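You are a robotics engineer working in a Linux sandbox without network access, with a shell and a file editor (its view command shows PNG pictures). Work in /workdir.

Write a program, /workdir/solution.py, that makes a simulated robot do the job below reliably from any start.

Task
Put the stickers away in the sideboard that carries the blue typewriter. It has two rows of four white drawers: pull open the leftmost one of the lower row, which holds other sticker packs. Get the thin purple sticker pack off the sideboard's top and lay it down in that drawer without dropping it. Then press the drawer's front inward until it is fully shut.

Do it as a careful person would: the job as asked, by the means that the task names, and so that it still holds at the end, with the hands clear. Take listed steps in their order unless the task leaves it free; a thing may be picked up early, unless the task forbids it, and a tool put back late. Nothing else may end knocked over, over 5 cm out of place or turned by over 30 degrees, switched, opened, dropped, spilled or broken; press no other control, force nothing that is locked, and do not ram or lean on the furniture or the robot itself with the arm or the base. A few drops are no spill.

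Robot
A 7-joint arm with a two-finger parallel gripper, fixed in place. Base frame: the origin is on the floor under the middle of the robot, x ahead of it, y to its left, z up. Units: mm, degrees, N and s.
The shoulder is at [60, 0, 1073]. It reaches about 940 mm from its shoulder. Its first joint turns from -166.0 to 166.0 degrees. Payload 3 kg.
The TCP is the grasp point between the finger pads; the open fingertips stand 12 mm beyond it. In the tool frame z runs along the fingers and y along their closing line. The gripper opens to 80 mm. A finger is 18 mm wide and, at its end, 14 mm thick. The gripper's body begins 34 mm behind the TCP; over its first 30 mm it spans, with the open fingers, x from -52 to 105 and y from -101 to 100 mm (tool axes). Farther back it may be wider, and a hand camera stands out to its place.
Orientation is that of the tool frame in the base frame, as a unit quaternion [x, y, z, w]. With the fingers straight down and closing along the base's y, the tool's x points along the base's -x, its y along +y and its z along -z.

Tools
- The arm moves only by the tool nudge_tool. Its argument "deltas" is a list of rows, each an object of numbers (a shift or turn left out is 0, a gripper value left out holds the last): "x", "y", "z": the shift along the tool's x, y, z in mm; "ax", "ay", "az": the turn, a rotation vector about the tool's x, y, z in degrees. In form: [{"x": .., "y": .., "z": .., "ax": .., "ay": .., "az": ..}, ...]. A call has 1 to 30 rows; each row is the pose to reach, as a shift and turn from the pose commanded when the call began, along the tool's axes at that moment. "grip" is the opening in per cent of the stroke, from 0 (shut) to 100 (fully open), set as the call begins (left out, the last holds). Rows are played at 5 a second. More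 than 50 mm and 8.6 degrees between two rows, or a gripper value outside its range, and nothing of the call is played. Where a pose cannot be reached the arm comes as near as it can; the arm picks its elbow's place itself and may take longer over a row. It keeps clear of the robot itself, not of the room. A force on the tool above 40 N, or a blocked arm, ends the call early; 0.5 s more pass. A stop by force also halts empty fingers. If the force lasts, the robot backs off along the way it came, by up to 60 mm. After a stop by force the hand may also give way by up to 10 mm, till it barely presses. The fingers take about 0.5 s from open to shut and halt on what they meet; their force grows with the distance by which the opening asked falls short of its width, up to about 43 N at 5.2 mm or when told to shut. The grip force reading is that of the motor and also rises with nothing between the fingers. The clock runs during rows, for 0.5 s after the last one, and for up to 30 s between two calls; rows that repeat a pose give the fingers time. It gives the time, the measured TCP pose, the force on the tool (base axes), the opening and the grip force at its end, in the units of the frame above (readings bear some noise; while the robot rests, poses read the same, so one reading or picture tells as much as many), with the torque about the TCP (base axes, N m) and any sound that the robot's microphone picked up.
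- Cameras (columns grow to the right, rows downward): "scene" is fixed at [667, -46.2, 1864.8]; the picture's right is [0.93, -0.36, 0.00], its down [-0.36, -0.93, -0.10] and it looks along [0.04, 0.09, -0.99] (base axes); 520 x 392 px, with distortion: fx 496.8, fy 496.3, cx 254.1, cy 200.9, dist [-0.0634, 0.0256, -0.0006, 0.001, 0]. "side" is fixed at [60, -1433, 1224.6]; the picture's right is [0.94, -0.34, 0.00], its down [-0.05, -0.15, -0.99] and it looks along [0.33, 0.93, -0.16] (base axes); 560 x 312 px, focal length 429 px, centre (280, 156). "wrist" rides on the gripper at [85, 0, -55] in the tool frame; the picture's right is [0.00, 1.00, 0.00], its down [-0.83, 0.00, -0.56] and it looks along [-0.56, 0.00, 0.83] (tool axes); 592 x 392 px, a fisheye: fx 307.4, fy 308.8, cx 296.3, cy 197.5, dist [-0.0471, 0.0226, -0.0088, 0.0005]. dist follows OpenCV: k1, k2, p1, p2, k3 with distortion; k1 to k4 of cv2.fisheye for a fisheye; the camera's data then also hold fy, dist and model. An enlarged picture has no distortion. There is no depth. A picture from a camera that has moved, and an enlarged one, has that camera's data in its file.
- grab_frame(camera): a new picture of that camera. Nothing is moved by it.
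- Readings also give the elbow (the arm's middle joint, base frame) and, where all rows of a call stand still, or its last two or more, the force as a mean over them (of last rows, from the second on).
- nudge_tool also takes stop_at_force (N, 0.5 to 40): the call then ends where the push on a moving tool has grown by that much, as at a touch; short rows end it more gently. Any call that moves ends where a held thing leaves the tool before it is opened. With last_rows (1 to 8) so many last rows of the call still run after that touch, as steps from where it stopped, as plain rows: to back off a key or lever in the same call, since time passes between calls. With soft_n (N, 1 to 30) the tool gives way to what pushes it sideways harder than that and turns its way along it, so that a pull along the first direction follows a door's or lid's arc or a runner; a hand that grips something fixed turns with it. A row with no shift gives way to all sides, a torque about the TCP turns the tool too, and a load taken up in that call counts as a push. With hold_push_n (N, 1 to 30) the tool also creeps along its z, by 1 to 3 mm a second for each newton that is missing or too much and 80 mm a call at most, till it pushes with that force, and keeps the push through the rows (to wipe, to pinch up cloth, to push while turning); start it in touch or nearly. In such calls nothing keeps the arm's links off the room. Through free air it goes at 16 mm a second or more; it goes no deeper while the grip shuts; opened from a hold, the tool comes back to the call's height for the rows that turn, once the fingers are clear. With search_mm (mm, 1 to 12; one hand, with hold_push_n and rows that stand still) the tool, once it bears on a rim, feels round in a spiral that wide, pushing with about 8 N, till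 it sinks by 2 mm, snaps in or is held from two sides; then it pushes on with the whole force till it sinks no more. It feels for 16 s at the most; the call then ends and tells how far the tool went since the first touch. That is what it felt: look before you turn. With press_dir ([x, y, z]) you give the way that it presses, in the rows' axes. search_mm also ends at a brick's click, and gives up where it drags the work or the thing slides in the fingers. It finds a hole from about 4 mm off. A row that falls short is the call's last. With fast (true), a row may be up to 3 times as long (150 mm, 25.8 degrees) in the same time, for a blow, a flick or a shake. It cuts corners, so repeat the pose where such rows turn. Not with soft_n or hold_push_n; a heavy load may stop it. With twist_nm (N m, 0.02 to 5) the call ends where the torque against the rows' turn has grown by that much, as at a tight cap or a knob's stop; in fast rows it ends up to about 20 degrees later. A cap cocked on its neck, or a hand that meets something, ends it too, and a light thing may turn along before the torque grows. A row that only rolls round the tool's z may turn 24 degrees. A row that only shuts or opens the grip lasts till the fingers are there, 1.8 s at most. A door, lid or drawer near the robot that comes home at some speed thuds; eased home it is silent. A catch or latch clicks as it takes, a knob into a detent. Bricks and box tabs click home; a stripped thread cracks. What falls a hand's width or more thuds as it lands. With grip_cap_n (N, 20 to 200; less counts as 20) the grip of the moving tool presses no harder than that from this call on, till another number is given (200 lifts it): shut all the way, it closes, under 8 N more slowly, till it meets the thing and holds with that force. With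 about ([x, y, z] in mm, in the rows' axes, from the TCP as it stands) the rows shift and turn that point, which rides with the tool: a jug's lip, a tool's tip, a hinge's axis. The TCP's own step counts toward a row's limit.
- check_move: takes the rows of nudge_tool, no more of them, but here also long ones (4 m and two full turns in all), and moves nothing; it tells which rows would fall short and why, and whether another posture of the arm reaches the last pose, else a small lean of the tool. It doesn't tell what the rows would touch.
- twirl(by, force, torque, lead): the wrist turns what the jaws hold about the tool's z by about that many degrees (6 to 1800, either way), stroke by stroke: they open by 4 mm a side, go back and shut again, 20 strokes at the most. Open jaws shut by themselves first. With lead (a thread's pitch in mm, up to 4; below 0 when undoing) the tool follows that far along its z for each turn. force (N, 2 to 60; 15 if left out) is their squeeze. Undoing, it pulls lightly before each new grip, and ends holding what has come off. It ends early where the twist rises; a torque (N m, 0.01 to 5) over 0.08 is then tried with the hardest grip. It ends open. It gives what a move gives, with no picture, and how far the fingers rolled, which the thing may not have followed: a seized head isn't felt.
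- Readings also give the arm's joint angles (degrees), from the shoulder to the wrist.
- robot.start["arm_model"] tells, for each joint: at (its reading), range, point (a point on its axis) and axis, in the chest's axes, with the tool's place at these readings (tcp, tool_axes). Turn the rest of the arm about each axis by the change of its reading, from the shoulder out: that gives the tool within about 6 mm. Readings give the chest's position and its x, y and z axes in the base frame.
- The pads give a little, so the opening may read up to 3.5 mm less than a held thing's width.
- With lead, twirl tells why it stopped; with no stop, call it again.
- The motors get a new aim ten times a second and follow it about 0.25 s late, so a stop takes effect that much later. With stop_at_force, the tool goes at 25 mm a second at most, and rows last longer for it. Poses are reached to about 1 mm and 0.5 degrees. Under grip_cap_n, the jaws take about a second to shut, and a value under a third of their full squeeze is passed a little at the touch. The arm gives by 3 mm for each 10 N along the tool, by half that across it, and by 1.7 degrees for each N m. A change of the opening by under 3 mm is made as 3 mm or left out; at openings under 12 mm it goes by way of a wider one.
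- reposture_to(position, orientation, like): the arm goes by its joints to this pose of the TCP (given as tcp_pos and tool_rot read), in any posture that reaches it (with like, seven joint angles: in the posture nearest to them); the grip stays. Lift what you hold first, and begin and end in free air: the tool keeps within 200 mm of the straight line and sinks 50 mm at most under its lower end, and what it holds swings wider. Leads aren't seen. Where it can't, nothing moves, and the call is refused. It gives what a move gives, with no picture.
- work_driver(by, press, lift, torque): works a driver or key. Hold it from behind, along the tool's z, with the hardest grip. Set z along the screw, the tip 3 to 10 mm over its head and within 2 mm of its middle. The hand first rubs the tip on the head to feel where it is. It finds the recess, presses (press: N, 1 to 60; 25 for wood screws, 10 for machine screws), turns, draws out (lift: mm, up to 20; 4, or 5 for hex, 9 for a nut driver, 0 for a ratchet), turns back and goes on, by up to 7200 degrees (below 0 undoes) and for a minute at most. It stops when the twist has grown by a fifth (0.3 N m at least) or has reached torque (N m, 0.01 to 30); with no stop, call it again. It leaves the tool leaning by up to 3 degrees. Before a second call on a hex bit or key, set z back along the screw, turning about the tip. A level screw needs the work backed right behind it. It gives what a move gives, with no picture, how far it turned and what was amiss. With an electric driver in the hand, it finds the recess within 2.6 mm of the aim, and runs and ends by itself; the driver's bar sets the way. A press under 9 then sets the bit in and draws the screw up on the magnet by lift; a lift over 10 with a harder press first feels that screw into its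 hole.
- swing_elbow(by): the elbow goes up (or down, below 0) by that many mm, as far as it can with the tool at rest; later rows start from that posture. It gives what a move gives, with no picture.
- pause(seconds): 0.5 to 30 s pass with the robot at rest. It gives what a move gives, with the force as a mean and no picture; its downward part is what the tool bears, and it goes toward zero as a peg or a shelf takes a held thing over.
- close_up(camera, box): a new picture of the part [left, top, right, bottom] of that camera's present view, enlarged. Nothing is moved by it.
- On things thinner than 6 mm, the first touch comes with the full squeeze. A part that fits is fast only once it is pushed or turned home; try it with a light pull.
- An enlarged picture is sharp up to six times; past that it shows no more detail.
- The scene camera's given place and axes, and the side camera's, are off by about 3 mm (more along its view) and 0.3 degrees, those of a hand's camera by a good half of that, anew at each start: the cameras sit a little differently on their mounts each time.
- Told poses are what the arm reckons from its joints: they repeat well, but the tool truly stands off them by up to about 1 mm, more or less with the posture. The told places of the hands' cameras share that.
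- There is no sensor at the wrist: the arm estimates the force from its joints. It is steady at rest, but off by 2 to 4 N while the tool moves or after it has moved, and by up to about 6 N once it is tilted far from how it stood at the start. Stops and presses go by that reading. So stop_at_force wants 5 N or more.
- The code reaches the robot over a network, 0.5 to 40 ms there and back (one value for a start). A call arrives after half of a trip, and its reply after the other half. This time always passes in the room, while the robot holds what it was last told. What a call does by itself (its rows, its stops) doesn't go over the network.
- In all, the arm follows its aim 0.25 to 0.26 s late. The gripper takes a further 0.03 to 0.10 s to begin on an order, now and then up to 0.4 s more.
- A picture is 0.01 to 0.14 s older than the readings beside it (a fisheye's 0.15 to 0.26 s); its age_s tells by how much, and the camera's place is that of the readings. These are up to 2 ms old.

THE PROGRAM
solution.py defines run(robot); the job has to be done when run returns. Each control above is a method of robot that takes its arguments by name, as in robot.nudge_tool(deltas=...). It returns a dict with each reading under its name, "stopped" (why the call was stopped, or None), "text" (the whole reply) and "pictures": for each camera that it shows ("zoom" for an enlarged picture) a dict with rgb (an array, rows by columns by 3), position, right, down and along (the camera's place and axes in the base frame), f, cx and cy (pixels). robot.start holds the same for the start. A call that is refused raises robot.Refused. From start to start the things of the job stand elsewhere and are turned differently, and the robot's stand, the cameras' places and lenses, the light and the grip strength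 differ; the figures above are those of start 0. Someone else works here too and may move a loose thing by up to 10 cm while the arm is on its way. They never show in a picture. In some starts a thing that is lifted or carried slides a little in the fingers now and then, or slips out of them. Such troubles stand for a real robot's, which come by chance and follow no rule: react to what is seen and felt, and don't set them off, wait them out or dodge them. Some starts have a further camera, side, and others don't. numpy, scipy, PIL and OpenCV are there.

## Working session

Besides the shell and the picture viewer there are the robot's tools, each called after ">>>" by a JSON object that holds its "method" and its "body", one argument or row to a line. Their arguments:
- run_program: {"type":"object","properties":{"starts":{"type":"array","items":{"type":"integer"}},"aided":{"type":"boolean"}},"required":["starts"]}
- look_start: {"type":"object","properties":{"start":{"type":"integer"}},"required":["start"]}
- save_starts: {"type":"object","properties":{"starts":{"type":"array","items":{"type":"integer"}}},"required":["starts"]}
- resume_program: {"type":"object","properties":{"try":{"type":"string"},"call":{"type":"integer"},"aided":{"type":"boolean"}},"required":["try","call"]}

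Start 0 reads:
clock: 0.0
tcp_pos: [410.9, 136.6, 1186.0]
tool_rot: [-0.001, 1.0, -0.002, 0.001]
wrist_force: [0.0, 0.0, 0.0]
wrist_torque: [0.0, 0.0, 0.0]
width: 79.9
finger_force: 0.0
joint angles: [16.8, -33.3, 3.7, 133.9, 1.8, 79.3, 19.4]
elbow: [-42.1, -24.9, 1381.9]
chest position: [0.0, -0.0, 1072.9]
chest axes: [[1.0, -0.0002, 0.0], [0.0002, 1.0, 0.0], [0.0, 0.0, 1.0]]
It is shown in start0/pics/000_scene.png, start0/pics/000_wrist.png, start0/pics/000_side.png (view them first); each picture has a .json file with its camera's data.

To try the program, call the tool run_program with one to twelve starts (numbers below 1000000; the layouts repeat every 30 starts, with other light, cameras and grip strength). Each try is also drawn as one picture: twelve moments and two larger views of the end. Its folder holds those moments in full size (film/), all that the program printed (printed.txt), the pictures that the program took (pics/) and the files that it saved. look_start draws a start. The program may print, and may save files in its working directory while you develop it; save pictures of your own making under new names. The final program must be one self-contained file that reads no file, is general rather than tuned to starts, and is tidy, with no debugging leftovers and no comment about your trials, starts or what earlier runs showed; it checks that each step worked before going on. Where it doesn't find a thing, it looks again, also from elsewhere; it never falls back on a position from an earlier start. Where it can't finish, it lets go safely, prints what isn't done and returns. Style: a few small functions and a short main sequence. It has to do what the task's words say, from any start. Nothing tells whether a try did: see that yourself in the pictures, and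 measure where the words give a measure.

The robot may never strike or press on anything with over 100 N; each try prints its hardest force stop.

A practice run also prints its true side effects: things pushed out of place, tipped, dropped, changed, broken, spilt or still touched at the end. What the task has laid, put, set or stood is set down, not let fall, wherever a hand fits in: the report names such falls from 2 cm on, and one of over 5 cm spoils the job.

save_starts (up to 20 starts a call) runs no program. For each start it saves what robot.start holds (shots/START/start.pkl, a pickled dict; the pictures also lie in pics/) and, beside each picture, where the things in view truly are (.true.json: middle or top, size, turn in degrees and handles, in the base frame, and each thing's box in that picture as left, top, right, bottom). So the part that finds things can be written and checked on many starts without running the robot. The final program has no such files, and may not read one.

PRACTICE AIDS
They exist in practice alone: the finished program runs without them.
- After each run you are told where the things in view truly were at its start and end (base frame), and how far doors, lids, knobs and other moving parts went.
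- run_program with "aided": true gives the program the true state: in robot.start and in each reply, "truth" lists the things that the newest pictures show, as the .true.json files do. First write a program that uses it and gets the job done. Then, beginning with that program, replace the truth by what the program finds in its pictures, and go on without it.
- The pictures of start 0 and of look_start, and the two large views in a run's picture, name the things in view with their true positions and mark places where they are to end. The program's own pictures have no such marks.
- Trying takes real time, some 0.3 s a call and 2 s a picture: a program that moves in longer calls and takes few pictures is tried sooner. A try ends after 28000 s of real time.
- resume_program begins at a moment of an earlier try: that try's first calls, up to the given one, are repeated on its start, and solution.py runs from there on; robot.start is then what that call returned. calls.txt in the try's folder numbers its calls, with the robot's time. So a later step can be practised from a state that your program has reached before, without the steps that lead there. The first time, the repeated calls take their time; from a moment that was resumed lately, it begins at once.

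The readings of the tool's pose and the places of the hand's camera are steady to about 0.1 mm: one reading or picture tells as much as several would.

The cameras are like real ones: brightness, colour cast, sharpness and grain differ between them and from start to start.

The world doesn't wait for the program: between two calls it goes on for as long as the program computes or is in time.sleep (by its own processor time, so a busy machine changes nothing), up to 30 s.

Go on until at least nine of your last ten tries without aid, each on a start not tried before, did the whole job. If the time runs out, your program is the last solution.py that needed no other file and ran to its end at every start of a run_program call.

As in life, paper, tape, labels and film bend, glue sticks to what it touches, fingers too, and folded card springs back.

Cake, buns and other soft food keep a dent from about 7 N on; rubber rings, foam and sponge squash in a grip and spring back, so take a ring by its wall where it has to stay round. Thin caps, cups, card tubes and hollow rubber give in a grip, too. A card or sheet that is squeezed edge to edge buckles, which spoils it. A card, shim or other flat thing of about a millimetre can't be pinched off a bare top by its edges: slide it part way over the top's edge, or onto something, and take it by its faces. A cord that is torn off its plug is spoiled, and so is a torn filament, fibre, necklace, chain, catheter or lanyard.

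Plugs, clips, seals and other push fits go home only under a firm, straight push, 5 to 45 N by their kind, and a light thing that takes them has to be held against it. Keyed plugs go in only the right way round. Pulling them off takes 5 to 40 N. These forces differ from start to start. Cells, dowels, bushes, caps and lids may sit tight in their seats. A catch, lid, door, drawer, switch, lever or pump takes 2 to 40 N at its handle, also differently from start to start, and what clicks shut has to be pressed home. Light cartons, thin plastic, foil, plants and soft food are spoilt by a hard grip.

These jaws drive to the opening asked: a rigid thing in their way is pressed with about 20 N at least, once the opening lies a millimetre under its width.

```bash
cd /workdir; ls -laR . | head -50; for f in start0/pics/*.json; do echo $f; cat $f; echo; done; nproc; python3 -c "import cv2, scipy, numpy; print(cv2.__version__, scipy.__version__, numpy.__version__)"
```

```text
.:
total 16
drwxr-xr-x  4 agent agent 4096 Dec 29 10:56 .
drwxr-xr-x 22 root  root  4096 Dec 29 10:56 ..
drwxr-xr-x  2 agent agent 4096 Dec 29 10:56 pics
drwxr-xr-x  3 agent agent 4096 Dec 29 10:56 start0

./pics:
total 8
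drwxr-xr-x 2 agent agent 4096 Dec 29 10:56 .
drwxr-xr-x 4 agent agent 4096 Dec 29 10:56 ..

./start0:
total 12
drwxr-xr-x 3 agent agent 4096 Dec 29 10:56 .
drwxr-xr-x 4 agent agent 4096 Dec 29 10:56 ..
drwxr-xr-x 2 agent agent 4096 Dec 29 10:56 pics

./start0/pics:
total 784
drwxr-xr-x 2 agent agent   4096 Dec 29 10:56 .
drwxr-xr-x 3 agent agent   4096 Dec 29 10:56 ..
-rw-r--r-- 1 agent agent    270 Jan  1  1970 000_scene.json
-rw-r--r-- 1 agent agent 247074 Jan  1  1970 000_scene.png
-rw-r--r-- 1 agent agent    197 Jan  1  1970 000_side.json
-rw-r--r-- 1 agent agent 247611 Jan  1  1970 000_side.png
-rw-r--r-- 1 agent agent    270 Jan  1  1970 000_wrist.json
-rw-r--r-- 1 agent agent 281986 Jan  1  1970 000_wrist.png
start0/pics/000_scene.json
{"position": [667.0, -46.2, 1864.8], "right": [0.9319, -0.3627, 0.0], "down": [-0.3609, -0.9272, -0.1], "along": [0.0363, 0.0932, -0.995], "f": 496.8, "cx": 254.1, "cy": 200.9, "fy": 496.3, "dist": [-0.0634, 0.0256, -0.0006, 0.001, 0], "model": "radial", "age_s": 0.029}
start0/pics/000_side.json
{"position": [60.0, -1433.0, 1224.6], "right": [0.9418, -0.3362, 0.0], "down": [-0.0532, -0.1489, -0.9874], "along": [0.3319, 0.9299, -0.1581], "f": 428.6, "cx": 280.0, "cy": 156.0, "age_s": 0.033}
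start0/pics/000_wrist.json
{"position": [326.0, 137.3, 1240.4], "right": [-0.0018, 1.0, -0.0042], "down": [0.8265, 0.0039, 0.563], "along": [0.563, -0.0025, -0.8265], "f": 307.4, "cx": 296.3, "cy": 197.5, "fy": 308.8, "dist": [-0.0471, 0.0226, -0.0088, 0.0005], "model": "fisheye", "age_s": 0.202}
2
4.12.0 1.16.1 2.3.5
```

View /workdir/start0/pics/000_scene.png

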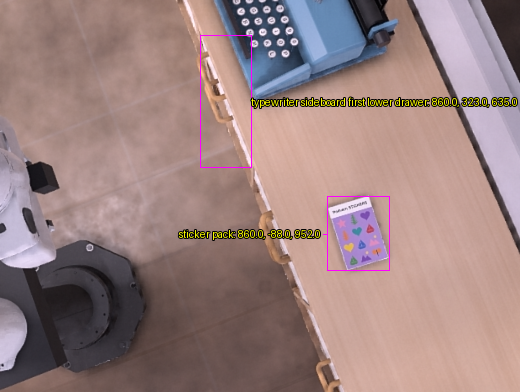

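View /workdir/start0/pics/000_wrist.png

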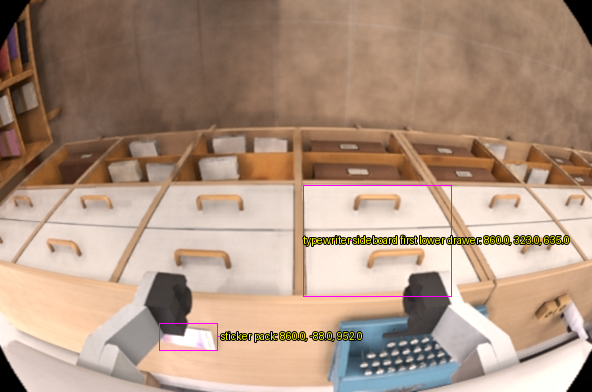

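View /workdir/start0/pics/000_side.png

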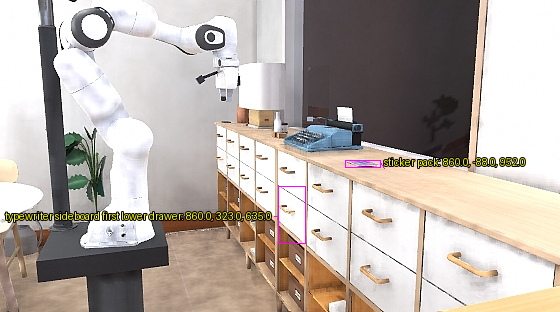

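>>> {"method": "save_starts", "body": {
  "starts": [0,1,2,3,4,5,6,7,8,9,10,11,12,13,14,15,16,17,18,19]
}}

```text
shots/0: start.pkl, pics/000_scene.true.json, pics/000_wrist.true.json, pics/000_side.true.json
shots/1: start.pkl, pics/000_scene.true.json, pics/000_wrist.true.json, pics/000_side.true.json
shots/2: start.pkl, pics/000_scene.true.json, pics/000_wrist.true.json, pics/000_side.true.json
shots/3: start.pkl, pics/000_scene.true.json, pics/000_wrist.true.json, pics/000_side.true.json
shots/4: start.pkl, pics/000_scene.true.json, pics/000_wrist.true.json, pics/000_side.true.json
shots/5: start.pkl, pics/000_scene.true.json, pics/000_wrist.true.json, pics/000_side.true.json
shots/6: start.pkl, pics/000_scene.true.json, pics/000_wrist.true.json, pics/000_side.true.json
shots/7: start.pkl, pics/000_scene.true.json, pics/000_wrist.true.json, pics/000_side.true.json
shots/8: start.pkl, pics/000_scene.true.json, pics/000_wrist.true.json, pics/000_side.true.json
shots/9: start.pkl, pics/000_scene.true.json, pics/000_wrist.true.json, pics/000_side.true.json
shots/10: start.pkl, pics/000_scene.true.json, pics/000_wrist.true.json, pics/000_side.true.json
shots/11: start.pkl, pics/000_scene.true.json, pics/000_wrist.true.json, pics/000_side.true.json
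shots/12: start.pkl, pics/000_scene.true.json, pics/000_wrist.true.json, pics/000_side.true.json
shots/13: start.pkl, pics/000_scene.true.json, pics/000_wrist.true.json, pics/000_side.true.json
shots/14: start.pkl, pics/000_scene.true.json, pics/000_wrist.true.json, pics/000_side.true.json
shots/15: start.pkl, pics/000_scene.true.json, pics/000_wrist.true.json, pics/000_side.true.json
shots/16: start.pkl, pics/000_scene.true.json, pics/000_wrist.true.json, pics/000_side.true.json
shots/17: start.pkl, pics/000_scene.true.json, pics/000_wrist.true.json, pics/000_side.true.json
shots/18: start.pkl, pics/000_scene.true.json, pics/000_wrist.true.json, pics/000_side.true.json
shots/19: start.pkl, pics/000_scene.true.json, pics/000_wrist.true.json, pics/000_side.true.json
```

```bash
cd /workdir; ls -R shots/0; for f in shots/0/pics/*.true.json; do echo $f; cat $f; echo; done; python3 -c "
import pickle
s=pickle.load(open('shots/0/start.pkl','rb'))
for k,v in s.items():
    if k=='pictures':
        for c,p in v.items(): print(c,{a:(b if a!='rgb' else b.shape) for a,b in p.items()})
    else: print(k,repr(v))
"
```

```text
shots/0:
pics
start.pkl

shots/0/pics:
000_scene.json
000_scene.png
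000_scene.true.json
000_side.json
000_side.png
000_side.true.json
000_wrist.json
000_wrist.png
000_wrist.true.json
shots/0/pics/000_scene.true.json
{"time_s": 0.0, "things": [{"name": "typewriter sideboard first lower drawer", "centre": [860.0, 323.0, 635.0], "handles": [[708.0, 323.0, 682.0]], "moves": "slides", "axis": [-1.0, 0.0, 0.0], "now": 0.0, "shut_open": [0.0, 260.0], "box": [200, 35, 251, 167]}, {"name": "sticker pack", "centre": [860.0, -88.0, 952.0], "size": [80.0, 120.0, 5.0], "yaw": -5.0, "tilt": 0, "foot_top_z": [950.0, 955.0], "box": [327, 196, 389, 270]}]}
shots/0/pics/000_side.true.json
{"time_s": 0.0, "things": [{"name": "typewriter sideboard first lower drawer", "centre": [860.0, 323.0, 635.0], "handles": [[708.0, 323.0, 682.0]], "moves": "slides", "axis": [-1.0, 0.0, 0.0], "now": 0.0, "shut_open": [0.0, 260.0], "box": [278, 186, 305, 243]}, {"name": "sticker pack", "centre": [860.0, -88.0, 952.0], "size": [80.0, 120.0, 5.0], "yaw": -5.0, "tilt": 0, "foot_top_z": [950.0, 955.0], "box": [345, 160, 380, 167]}]}
shots/0/pics/000_wrist.true.json
{"time_s": 0.0, "things": [{"name": "typewriter sideboard first lower drawer", "centre": [860.0, 323.0, 635.0], "handles": [[708.0, 323.0, 682.0]], "moves": "slides", "axis": [-1.0, 0.0, 0.0], "now": 0.0, "shut_open": [0.0, 260.0], "box": [303, 185, 451, 296]}, {"name": "sticker pack", "centre": [860.0, -88.0, 952.0], "size": [80.0, 120.0, 5.0], "yaw": -5.0, "tilt": 0, "foot_top_z": [950.0, 955.0], "box": [159, 323, 217, 350]}]}
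stopped None
text 'clock: 0.0\ntcp_pos: [410.9, 136.6, 1186.0]\ntool_rot: [-0.001, 1.0, -0.002, 0.001]\nwrist_force: [0.0, 0.0, 0.0]\nwrist_torque: [0.0, 0.0, 0.0]\nwidth: 79.9\nfinger_force: 0.0\njoint angles: [16.8, -33.3, 3.7, 133.9, 1.8, 79.3, 19.4]\nelbow: [-42.1, -24.9, 1381.9]\nchest position: [0.0, -0.0, 1072.9]\nchest axes: [[1.0, -0.0002, 0.0], [0.0002, 1.0, 0.0], [0.0, 0.0, 1.0]]'
clock 0.0
tcp_pos [410.9, 136.6, 1186.0]
tool_rot [-0.001, 1.0, -0.002, 0.001]
wrist_force [0.0, 0.0, 0.0]
wrist_torque [0.0, 0.0, 0.0]
width 79.9
finger_force 0.0
joint angles [16.8, -33.3, 3.7, 133.9, 1.8, 79.3, 19.4]
elbow [-42.1, -24.9, 1381.9]
chest position [0.0, -0.0, 1072.9]
chest axes [[1.0, -0.0002, 0.0], [0.0002, 1.0, 0.0], [0.0, 0.0, 1.0]]
scene {'position': array([ 667. ,  -46.2, 1864.8]), 'right': array([ 0.9319, -0.3627,  0.    ]), 'down': array([-0.3609, -0.9272, -0.1   ]), 'along': array([ 0.0363,  0.0932, -0.995 ]), 'f': 496.8, 'cx': 254.1, 'cy': 200.9, 'fy': 496.3, 'dist': array([-0.0634,  0.0256, -0.0006,  0.001 ,  0.    ]), 'model': 'radial', 'age_s': 0.029, 'rgb': (392, 520, 3)}
wrist {'position': array([ 326. ,  137.3, 1240.4]), 'right': array([-0.0018,  1.    , -0.0042]), 'down': array([0.8265, 0.0039, 0.563 ]), 'along': array([ 0.563 , -0.0025, -0.8265]), 'f': 307.4, 'cx': 296.3, 'cy': 197.5, 'fy': 308.8, 'dist': array([-0.0471,  0.0226, -0.0088,  0.0005]), 'model': 'fisheye', 'age_s': 0.202, 'rgb': (392, 592, 3)}
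side {'position': array([   60. , -1433. ,  1224.6]), 'right': array([ 0.9418, -0.3362,  0.    ]), 'down': array([-0.0532, -0.1489, -0.9874]), 'along': array([ 0.3319,  0.9299, -0.1581]), 'f': 428.6, 'cx': 280.0, 'cy': 156.0, 'age_s': 0.033, 'rgb': (312, 560, 3)}
arm_model {'at': [16.75, -33.3, 3.68, 133.87, 1.8, 79.35, 19.43], 'range': [[-164.0, 164.0], [-99.0, 99.0], [-164.0, 164.0], [6.0, 174.0], [-164.0, 164.0], [-33.0, 179.0], [-209.0, 119.0]], 'point': [[60.0, 0.0, 0.0], [60.0, 0.0, 0.0], [-106.1, -50.0, 264.1], [-41.8, -25.1, 309.3], [327.4, 108.5, 319.6], [327.4, 108.5, 319.6], [410.6, 137.4, 212.7]], 'axis': [[0.0, 0.0, 1.0], [-0.2883, 0.9575, 0.0], [-0.5258, -0.1583, 0.8358], [-0.3391, 0.9401, -0.0353], [0.9268, 0.3274, -0.1841], [-0.3338, 0.9426, -0.0044], [0.0021, -0.0039, -1.0]], 'slides': [False, False, False, False, False, False, False], 'tcp': [410.8, 137.0, 112.7], 'tool_axes': [[-1.0, -0.0013, -0.0021], [-0.0013, 1.0, -0.0039], [0.0021, -0.0039, -1.0]]}
```

```bash
cd /workdir; cat > tab.py <<'E'
import pickle,json,glob,sys
import numpy as np
for i in sorted(int(x.split('/')[1]) for x in glob.glob('shots/*')):
    s=pickle.load(open(f'shots/{i}/start.pkl','rb'))
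    th={}
    for f in glob.glob(f'shots/{i}/pics/*.true.json'):
        for t in json.load(open(f))['things']: th[t['name']]=t
    print(i,s['tcp_pos'],s['tool_rot'],s['chest position'],list(s['pictures']),s['pictures']['scene']['position'],s['pictures']['scene']['along'],s['pictures']['scene']['rgb'].shape,s['pictures']['wrist']['rgb'].shape)
    for t in th.values():
        print('    ',{k:v for k,v in t.items() if k not in('box','moves','tilt')})
E
python3 tab.py
python3 - <<'E'
from PIL import Image
for c in ['scene','wrist','side']:
  for part in range(2):
    W=Image.new('RGB',(592*4,392*3))
    for k,i in enumerate(range(part*10,part*10+10)):
        try: W.paste(Image.open(f'/workdir/shots/{i}/pics/000_{c}.png'),(k%4*592,k//4*392))
        except Exception as e: print(e)
    W.save(f'/tmp/m_{c}{part}.png')
E
```

```text
0 [410.9, 136.6, 1186.0] [-0.001, 1.0, -0.002, 0.001] [0.0, -0.0, 1072.9] ['scene', 'wrist', 'side'] [ 667.   -46.2 1864.8] [ 0.0363  0.0932 -0.995 ] (392, 520, 3) (392, 592, 3)
     {'name': 'typewriter sideboard first lower drawer', 'centre': [860.0, 323.0, 635.0], 'handles': [[708.0, 323.0, 682.0]], 'axis': [-1.0, 0.0, 0.0], 'now': 0.0, 'shut_open': [0.0, 260.0]}
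     {'name': 'sticker pack', 'centre': [860.0, -88.0, 952.0], 'size': [80.0, 120.0, 5.0], 'yaw': -5.0, 'foot_top_z': [950.0, 955.0]}
1 [411.8, -50.1, 1141.4] [0.0, 1.0, 0.0, 0.0] [0.0, 0.0, 1073.0] ['scene', 'wrist', 'side'] [ 691.2 -254.9 1808.8] [-0.0547  0.292  -0.9548] (392, 520, 3) (392, 592, 3)
     {'name': 'typewriter sideboard first lower drawer', 'centre': [860.0, 323.0, 635.0], 'handles': [[708.0, 323.0, 682.0]], 'axis': [-1.0, 0.0, 0.0], 'now': 0.0, 'shut_open': [0.0, 260.0]}
     {'name': 'sticker pack', 'centre': [860.0, -152.0, 952.0], 'size': [80.0, 120.0, 5.0], 'yaw': -5.0, 'foot_top_z': [950.0, 955.0]}
2 [446.7, -236.3, 1213.2] [0.0, 1.0, 0.0, 0.0] [-0.0, 0.0, 1073.1] ['scene', 'wrist', 'side'] [ 556.4  227.4 1877.4] [ 0.0418 -0.2441 -0.9689] (392, 520, 3) (392, 592, 3)
     {'name': 'typewriter sideboard first lower drawer', 'centre': [860.0, 273.0, 635.0], 'handles': [[708.0, 273.0, 682.0]], 'axis': [-1.0, 0.0, 0.0], 'now': 0.0, 'shut_open': [0.0, 260.0]}
     {'name': 'sticker pack', 'centre': [860.0, -124.0, 952.0], 'size': [80.0, 120.0, 5.0], 'yaw': -5.0, 'foot_top_z': [950.0, 955.0]}
3 [422.8, 363.5, 1234.3] [0.0, 1.0, 0.0, 0.0] [-0.0, -0.1, 1073.0] ['scene', 'wrist', 'side'] [ 447.3  155.7 2221.5] [ 0.123  -0.0303 -0.9919] (392, 520, 3) (392, 592, 3)
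     {'name': 'typewriter sideboard first lower drawer', 'centre': [860.0, 373.0, 635.0], 'handles': [[708.0, 373.0, 682.0]], 'axis': [-1.0, 0.0, 0.0], 'now': 0.0, 'shut_open': [0.0, 260.0]}
     {'name': 'sticker pack', 'centre': [860.0, -25.0, 952.0], 'size': [80.0, 120.0, 5.0], 'yaw': -5.0, 'foot_top_z': [950.0, 955.0]}
     {'name': 'space bar', 'centre': [791.0, 410.0, 984.0], 'handles': [[791.0, 410.0, 987.0]], 'axis': [0.0, 0.0, -1.0], 'now': -0.0, 'shut_open': [0.0, 8.0]}
4 [251.5, 428.2, 1154.0] [0.0, 1.0, 0.0, 0.0] [0.2, -0.1, 1073.0] ['scene', 'wrist', 'side'] [ 163.4  685.  1884.2] [ 0.1554 -0.1343 -0.9787] (392, 520, 3) (392, 592, 3)
     {'name': 'typewriter sideboard first lower drawer', 'centre': [344.0, 872.0, 635.0], 'handles': [[236.0, 765.0, 682.0]], 'axis': [-0.71, -0.71, 0.0], 'now': 0.0, 'shut_open': [0.0, 260.0]}
     {'name': 'sticker pack', 'centre': [500.0, 716.0, 952.0], 'size': [80.0, 120.0, 5.0], 'yaw': 40.0, 'foot_top_z': [950.0, 955.0]}
     {'name': 'letter l key', 'centre': [361.0, 814.0, 1001.0], 'handles': [[361.0, 814.0, 1003.0]], 'axis': [0.0, 0.0, -1.0], 'now': -0.0, 'shut_open': [0.0, 9.0]}
     {'name': 'letter m key', 'centre': [322.0, 823.0, 992.0], 'handles': [[322.0, 823.0, 994.0]], 'axis': [0.0, 0.0, -1.0], 'now': -0.0, 'shut_open': [0.0, 9.0]}
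     {'name': 'letter p key', 'centre': [384.0, 821.0, 1010.0], 'handles': [[384.0, 821.0, 1012.0]], 'axis': [0.0, 0.0, -1.0], 'now': -0.0, 'shut_open': [0.0, 9.0]}
     {'name': 'letter k key', 'centre': [345.0, 830.0, 1001.0], 'handles': [[345.0, 830.0, 1003.0]], 'axis': [0.0, 0.0, -1.0], 'now': -0.0, 'shut_open': [0.0, 9.0]}
     {'name': 'letter n key', 'centre': [306.0, 839.0, 992.0], 'handles': [[306.0, 839.0, 994.0]], 'axis': [0.0, 0.0, -1.0], 'now': -0.0, 'shut_open': [0.0, 9.0]}
     {'name': 'letter o key', 'centre': [368.0, 837.0, 1010.0], 'handles': [[368.0, 837.0, 1012.0]], 'axis': [0.0, 0.0, -1.0], 'now': -0.0, 'shut_open': [0.0, 9.0]}
5 [531.5, 65.7, 1172.9] [0.0, 1.0, 0.0, 0.0] [-0.1, -0.1, 1073.0] ['scene', 'wrist', 'side'] [ 511.   107.4 1883. ] [ 0.0727 -0.0365 -0.9967] (392, 520, 3) (392, 592, 3)
     {'name': 'typewriter sideboard first lower drawer', 'centre': [810.0, 373.0, 635.0], 'handles': [[658.0, 373.0, 682.0]], 'axis': [-1.0, 0.0, 0.0], 'now': 0.0, 'shut_open': [0.0, 260.0]}
     {'name': 'sticker pack', 'centre': [810.0, -95.0, 952.0], 'size': [80.0, 120.0, 5.0], 'yaw': -5.0, 'foot_top_z': [950.0, 955.0]}
     {'name': 'letter l key', 'centre': [781.0, 320.0, 1001.0], 'handles': [[781.0, 320.0, 1003.0]], 'axis': [0.0, 0.0, -1.0], 'now': -0.0, 'shut_open': [0.0, 9.0]}
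     {'name': 'letter p key', 'centre': [802.0, 309.0, 1010.0], 'handles': [[802.0, 309.0, 1012.0]], 'axis': [0.0, 0.0, -1.0], 'now': -0.0, 'shut_open': [0.0, 9.0]}
     {'name': 'letter m key', 'centre': [760.0, 354.0, 992.0], 'handles': [[760.0, 354.0, 994.0]], 'axis': [0.0, 0.0, -1.0], 'now': -0.0, 'shut_open': [0.0, 9.0]}
     {'name': 'letter k key', 'centre': [781.0, 342.0, 1001.0], 'handles': [[781.0, 342.0, 1003.0]], 'axis': [0.0, 0.0, -1.0], 'now': -0.0, 'shut_open': [0.0, 9.0]}
     {'name': 'letter o key', 'centre': [802.0, 331.0, 1010.0], 'handles': [[802.0, 331.0, 1012.0]], 'axis': [0.0, 0.0, -1.0], 'now': -0.0, 'shut_open': [0.0, 9.0]}
     {'name': 'digit 0 key', 'centre': [823.0, 320.0, 1019.0], 'handles': [[823.0, 320.0, 1021.0]], 'axis': [0.0, 0.0, -1.0], 'now': -0.0, 'shut_open': [0.0, 9.0]}
     {'name': 'letter j key', 'centre': [781.0, 365.0, 1001.0], 'handles': [[781.0, 365.0, 1003.0]], 'axis': [0.0, 0.0, -1.0], 'now': -0.0, 'shut_open': [0.0, 9.0]}
     {'name': 'letter n key', 'centre': [760.0, 376.0, 992.0], 'handles': [[760.0, 376.0, 994.0]], 'axis': [0.0, 0.0, -1.0], 'now': -0.0, 'shut_open': [0.0, 9.0]}
     {'name': 'letter i key', 'centre': [802.0, 354.0, 1010.0], 'handles': [[802.0, 354.0, 1012.0]], 'axis': [0.0, 0.0, -1.0], 'now': -0.0, 'shut_open': [0.0, 9.0]}
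     {'name': 'digit 9 key', 'centre': [823.0, 342.0, 1019.0], 'handles': [[823.0, 342.0, 1021.0]], 'axis': [0.0, 0.0, -1.0], 'now': -0.0, 'shut_open': [0.0, 9.0]}
     {'name': 'letter h key', 'centre': [781.0, 387.0, 1001.0], 'handles': [[781.0, 387.0, 1003.0]], 'axis': [0.0, 0.0, -1.0], 'now': -0.0, 'shut_open': [0.0, 9.0]}
     {'name': 'letter b key', 'centre': [760.0, 399.0, 992.0], 'handles': [[760.0, 399.0, 994.0]], 'axis': [0.0, 0.0, -1.0], 'now': -0.0, 'shut_open': [0.0, 9.0]}
     {'name': 'letter u key', 'centre': [802.0, 376.0, 1010.0], 'handles': [[802.0, 376.0, 1012.0]], 'axis': [0.0, 0.0, -1.0], 'now': -0.0, 'shut_open': [0.0, 9.0]}
     {'name': 'space bar', 'centre': [741.0, 410.0, 984.0], 'handles': [[741.0, 410.0, 987.0]], 'axis': [0.0, 0.0, -1.0], 'now': -0.0, 'shut_open': [0.0, 8.0]}
6 [365.7, 301.7, 1198.7] [0.0, 1.0, 0.0, 0.001] [0.0, -0.1, 1072.9] ['scene', 'wrist', 'side'] [ 169.   655.4 1876.6] [ 0.1679 -0.1853 -0.9682] (392, 520, 3) (392, 592, 3)
     {'name': 'typewriter sideboard first lower drawer', 'centre': [344.0, 872.0, 635.0], 'handles': [[237.0, 764.0, 682.0]], 'axis': [-0.71, -0.71, 0.0], 'now': 0.0, 'shut_open': [0.0, 260.0]}
     {'name': 'sticker pack', 'centre': [554.0, 583.0, 952.0], 'size': [80.0, 120.0, 5.0], 'yaw': 40.0, 'foot_top_z': [950.0, 955.0]}
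7 [523.8, 8.6, 1209.9] [0.0, 1.0, 0.0, 0.0] [-0.1, -0.2, 1073.0] ['scene', 'wrist', 'side'] [ 538.4   88.5 1875.6] [ 0.0903 -0.0088 -0.9959] (392, 520, 3) (392, 592, 3)
     {'name': 'typewriter sideboard first lower drawer', 'centre': [860.0, 373.0, 635.0], 'handles': [[708.0, 373.0, 682.0]], 'axis': [-1.0, 0.0, 0.0], 'now': 0.0, 'shut_open': [0.0, 260.0]}
     {'name': 'sticker pack', 'centre': [860.0, -50.0, 952.0], 'size': [80.0, 120.0, 5.0], 'yaw': -5.0, 'foot_top_z': [950.0, 955.0]}
8 [534.9, -4.5, 1159.9] [0.0, 1.0, 0.0, 0.0] [-0.1, 0.1, 1073.2] ['scene', 'wrist', 'side'] [ 688.5   30.3 1879.9] [-0.0229  0.0143 -0.9996] (392, 520, 3) (392, 592, 3)
     {'name': 'typewriter sideboard first lower drawer', 'centre': [910.0, 323.0, 635.0], 'handles': [[758.0, 323.0, 682.0]], 'axis': [-1.0, 0.0, 0.0], 'now': 0.0, 'shut_open': [0.0, 260.0]}
     {'name': 'sticker pack', 'centre': [910.0, -98.0, 952.0], 'size': [80.0, 120.0, 5.0], 'yaw': -5.0, 'foot_top_z': [950.0, 955.0]}
9 [277.4, 334.8, 1149.5] [0.0, 1.0, 0.001, -0.001] [0.1, -0.0, 1073.2] ['scene', 'wrist', 'side'] [ 536.7  -37.  1864.4] [ 0.0477  0.1148 -0.9922] (392, 520, 3) (392, 592, 3)
     {'name': 'typewriter sideboard first lower drawer', 'centre': [810.0, 373.0, 635.0], 'handles': [[658.0, 373.0, 682.0]], 'axis': [-1.0, 0.0, 0.0], 'now': 0.0, 'shut_open': [0.0, 260.0]}
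     {'name': 'sticker pack', 'centre': [810.0, -100.0, 952.0], 'size': [80.0, 120.0, 5.0], 'yaw': -5.0, 'foot_top_z': [950.0, 955.0]}
10 [163.0, 341.1, 1134.2] [-0.001, 1.0, 0.0, 0.0] [-0.0, 0.0, 1073.1] ['scene', 'wrist', 'side'] [ 355.8  395.4 1871.7] [ 0.1083  0.1039 -0.9887] (392, 520, 3) (392, 592, 3)
     {'name': 'typewriter sideboard first lower drawer', 'centre': [414.0, 872.0, 635.0], 'handles': [[307.0, 765.0, 682.0]], 'axis': [-0.71, -0.71, 0.0], 'now': 0.0, 'shut_open': [0.0, 260.0]}
     {'name': 'sticker pack', 'centre': [739.0, 548.0, 952.0], 'size': [80.0, 120.0, 5.0], 'yaw': 40.0, 'foot_top_z': [950.0, 955.0]}
11 [361.8, 326.7, 1151.2] [0.0, 1.0, 0.0, 0.0] [-0.2, 0.0, 1073.0] ['scene', 'wrist', 'side'] [ 410.9  -22.5 1858.5] [ 0.2285  0.0235 -0.9733] (392, 520, 3) (392, 592, 3)
     {'name': 'typewriter sideboard first lower drawer', 'centre': [860.0, 323.0, 635.0], 'handles': [[708.0, 323.0, 682.0]], 'axis': [-1.0, 0.0, 0.0], 'now': 0.0, 'shut_open': [0.0, 260.0]}
     {'name': 'sticker pack', 'centre': [860.0, -195.0, 952.0], 'size': [80.0, 120.0, 5.0], 'yaw': -5.0, 'foot_top_z': [950.0, 955.0]}
12 [400.4, 273.8, 1203.1] [0.0, 1.0, 0.0, 0.0] [0.1, -0.1, 1073.0] ['scene', 'wrist', 'side'] [ 512.6   17.7 1872. ] [ 0.0848  0.0733 -0.9937] (392, 520, 3) (392, 592, 3)
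     {'name': 'typewriter sideboard first lower drawer', 'centre': [810.0, 323.0, 635.0], 'handles': [[658.0, 323.0, 682.0]], 'axis': [-1.0, 0.0, 0.0], 'now': 0.0, 'shut_open': [0.0, 260.0]}
     {'name': 'sticker pack', 'centre': [810.0, -61.0, 952.0], 'size': [80.0, 120.0, 5.0], 'yaw': -5.0, 'foot_top_z': [950.0, 955.0]}
     {'name': 'space bar', 'centre': [741.0, 360.0, 984.0], 'handles': [[741.0, 360.0, 987.0]], 'axis': [0.0, 0.0, -1.0], 'now': -0.0, 'shut_open': [0.0, 8.0]}
     {'name': 'letter m key', 'centre': [760.0, 304.0, 992.0], 'handles': [[760.0, 304.0, 994.0]], 'axis': [0.0, 0.0, -1.0], 'now': -0.0, 'shut_open': [0.0, 9.0]}
     {'name': 'letter n key', 'centre': [760.0, 326.0, 992.0], 'handles': [[760.0, 326.0, 994.0]], 'axis': [0.0, 0.0, -1.0], 'now': -0.0, 'shut_open': [0.0, 9.0]}
     {'name': 'letter b key', 'centre': [760.0, 349.0, 992.0], 'handles': [[760.0, 349.0, 994.0]], 'axis': [0.0, 0.0, -1.0], 'now': -0.0, 'shut_open': [0.0, 9.0]}
     {'name': 'letter v key', 'centre': [760.0, 371.0, 992.0], 'handles': [[760.0, 371.0, 994.0]], 'axis': [0.0, 0.0, -1.0], 'now': -0.0, 'shut_open': [0.0, 9.0]}
     {'name': 'letter l key', 'centre': [781.0, 270.0, 1001.0], 'handles': [[781.0, 270.0, 1003.0]], 'axis': [0.0, 0.0, -1.0], 'now': -0.0, 'shut_open': [0.0, 9.0]}
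     {'name': 'letter k key', 'centre': [781.0, 292.0, 1001.0], 'handles': [[781.0, 292.0, 1003.0]], 'axis': [0.0, 0.0, -1.0], 'now': -0.0, 'shut_open': [0.0, 9.0]}
     {'name': 'letter j key', 'centre': [781.0, 315.0, 1001.0], 'handles': [[781.0, 315.0, 1003.0]], 'axis': [0.0, 0.0, -1.0], 'now': -0.0, 'shut_open': [0.0, 9.0]}
     {'name': 'letter c key', 'centre': [760.0, 394.0, 992.0], 'handles': [[760.0, 394.0, 994.0]], 'axis': [0.0, 0.0, -1.0], 'now': -0.0, 'shut_open': [0.0, 9.0]}
     {'name': 'letter h key', 'centre': [781.0, 337.0, 1001.0], 'handles': [[781.0, 337.0, 1003.0]], 'axis': [0.0, 0.0, -1.0], 'now': -0.0, 'shut_open': [0.0, 9.0]}
     {'name': 'letter g key', 'centre': [781.0, 360.0, 1001.0], 'handles': [[781.0, 360.0, 1003.0]], 'axis': [0.0, 0.0, -1.0], 'now': -0.0, 'shut_open': [0.0, 9.0]}
     {'name': 'letter x key', 'centre': [760.0, 416.0, 992.0], 'handles': [[760.0, 416.0, 994.0]], 'axis': [0.0, 0.0, -1.0], 'now': -0.0, 'shut_open': [0.0, 9.0]}
     {'name': 'letter f key', 'centre': [781.0, 382.0, 1001.0], 'handles': [[781.0, 382.0, 1003.0]], 'axis': [0.0, 0.0, -1.0], 'now': -0.0, 'shut_open': [0.0, 9.0]}
     {'name': 'letter o key', 'centre': [802.0, 281.0, 1010.0], 'handles': [[802.0, 281.0, 1012.0]], 'axis': [0.0, 0.0, -1.0], 'now': -0.0, 'shut_open': [0.0, 9.0]}
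13 [466.1, 30.9, 1239.7] [0.001, 1.0, 0.001, 0.0] [0.0, 0.0, 1073.1] ['scene', 'wrist', 'side'] [ 479.5  644.5 2152.2] [ 0.0731 -0.4142 -0.9072] (392, 520, 3) (392, 592, 3)
     {'name': 'typewriter sideboard first lower drawer', 'centre': [860.0, 323.0, 635.0], 'handles': [[708.0, 323.0, 682.0]], 'axis': [-1.0, 0.0, 0.0], 'now': 0.0, 'shut_open': [0.0, 260.0]}
     {'name': 'sticker pack', 'centre': [860.0, 8.0, 952.0], 'size': [80.0, 120.0, 5.0], 'yaw': -5.0, 'foot_top_z': [950.0, 955.0]}
14 [535.9, -53.5, 1210.9] [0.0, 1.0, 0.0, 0.0] [0.1, 0.0, 1072.9] ['scene', 'wrist', 'side'] [ 572.2  290.5 1882.8] [-0.01   -0.1741 -0.9847] (392, 520, 3) (392, 592, 3)
     {'name': 'typewriter sideboard first lower drawer', 'centre': [810.0, 323.0, 635.0], 'handles': [[658.0, 323.0, 682.0]], 'axis': [-1.0, 0.0, 0.0], 'now': 0.0, 'shut_open': [0.0, 260.0]}
     {'name': 'sticker pack', 'centre': [810.0, 95.0, 952.0], 'size': [80.0, 120.0, 5.0], 'yaw': -5.0, 'foot_top_z': [950.0, 955.0]}
15 [320.8, 209.9, 1142.4] [0.001, 1.0, 0.0, 0.0] [0.0, 0.1, 1073.0] ['scene', 'wrist', 'side'] [ 520.2  224.7 1881.9] [ 0.1762 -0.1281 -0.976 ] (392, 520, 3) (392, 592, 3)
     {'name': 'typewriter sideboard first lower drawer', 'centre': [860.0, 323.0, 635.0], 'handles': [[708.0, 323.0, 682.0]], 'axis': [-1.0, 0.0, 0.0], 'now': 0.0, 'shut_open': [0.0, 260.0]}
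     {'name': 'sticker pack', 'centre': [860.0, 50.0, 952.0], 'size': [80.0, 120.0, 5.0], 'yaw': -5.0, 'foot_top_z': [950.0, 955.0]}
16 [242.6, 420.4, 1189.0] [0.0, 1.0, 0.0, 0.0] [-0.0, -0.1, 1072.9] ['scene', 'wrist', 'side'] [ 741.5  -90.9 1875.1] [-0.1697  0.3071 -0.9364] (392, 520, 3) (392, 592, 3)
     {'name': 'typewriter sideboard first lower drawer', 'centre': [910.0, 323.0, 635.0], 'handles': [[758.0, 323.0, 682.0]], 'axis': [-1.0, 0.0, 0.0], 'now': 0.0, 'shut_open': [0.0, 260.0]}
     {'name': 'sticker pack', 'centre': [830.0, -30.0, 952.0], 'size': [80.0, 120.0, 5.0], 'yaw': -5.0, 'foot_top_z': [950.0, 955.0]}
17 [248.0, 501.8, 1160.5] [0.0, 1.0, 0.0, 0.0] [0.3, -0.1, 1072.9] ['scene', 'wrist', 'side'] [ 574.4 -130.2 1871.6] [ 0.0581  0.2257 -0.9725] (392, 520, 3) (392, 592, 3)
     {'name': 'typewriter sideboard first lower drawer', 'centre': [860.0, 323.0, 635.0], 'handles': [[708.0, 323.0, 682.0]], 'axis': [-1.0, 0.0, 0.0], 'now': 0.0, 'shut_open': [0.0, 260.0]}
     {'name': 'sticker pack', 'centre': [860.0, -71.0, 952.0], 'size': [80.0, 120.0, 5.0], 'yaw': -5.0, 'foot_top_z': [950.0, 955.0]}
18 [307.5, 262.7, 1202.9] [0.001, 1.0, 0.0, 0.0] [-0.0, -0.2, 1072.9] ['scene', 'wrist', 'side'] [ 623.7   -8.2 1867.2] [-0.0649  0.1492 -0.9867] (392, 520, 3) (392, 592, 3)
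     {'name': 'typewriter sideboard first lower drawer', 'centre': [860.0, 323.0, 635.0], 'handles': [[708.0, 323.0, 682.0]], 'axis': [-1.0, 0.0, 0.0], 'now': 0.0, 'shut_open': [0.0, 260.0]}
     {'name': 'sticker pack', 'centre': [800.0, -30.0, 952.0], 'size': [80.0, 120.0, 5.0], 'yaw': -5.0, 'foot_top_z': [950.0, 955.0]}
19 [-48.1, 392.4, 1201.9] [0.0, 1.0, -0.001, 0.0] [-0.0, 0.2, 1073.0] ['scene', 'wrist', 'side'] [  28.2  431.8 1851. ] [ 0.3296  0.1729 -0.9282] (392, 520, 3) (392, 592, 3)
     {'name': 'typewriter sideboard first lower drawer', 'centre': [414.0, 872.0, 635.0], 'handles': [[307.0, 765.0, 682.0]], 'axis': [-0.71, -0.71, 0.0], 'now': 0.0, 'shut_open': [0.0, 260.0]}
     {'name': 'sticker pack', 'centre': [552.0, 735.0, 952.0], 'size': [80.0, 120.0, 5.0], 'yaw': 40.0, 'foot_top_z': [950.0, 955.0]}
```

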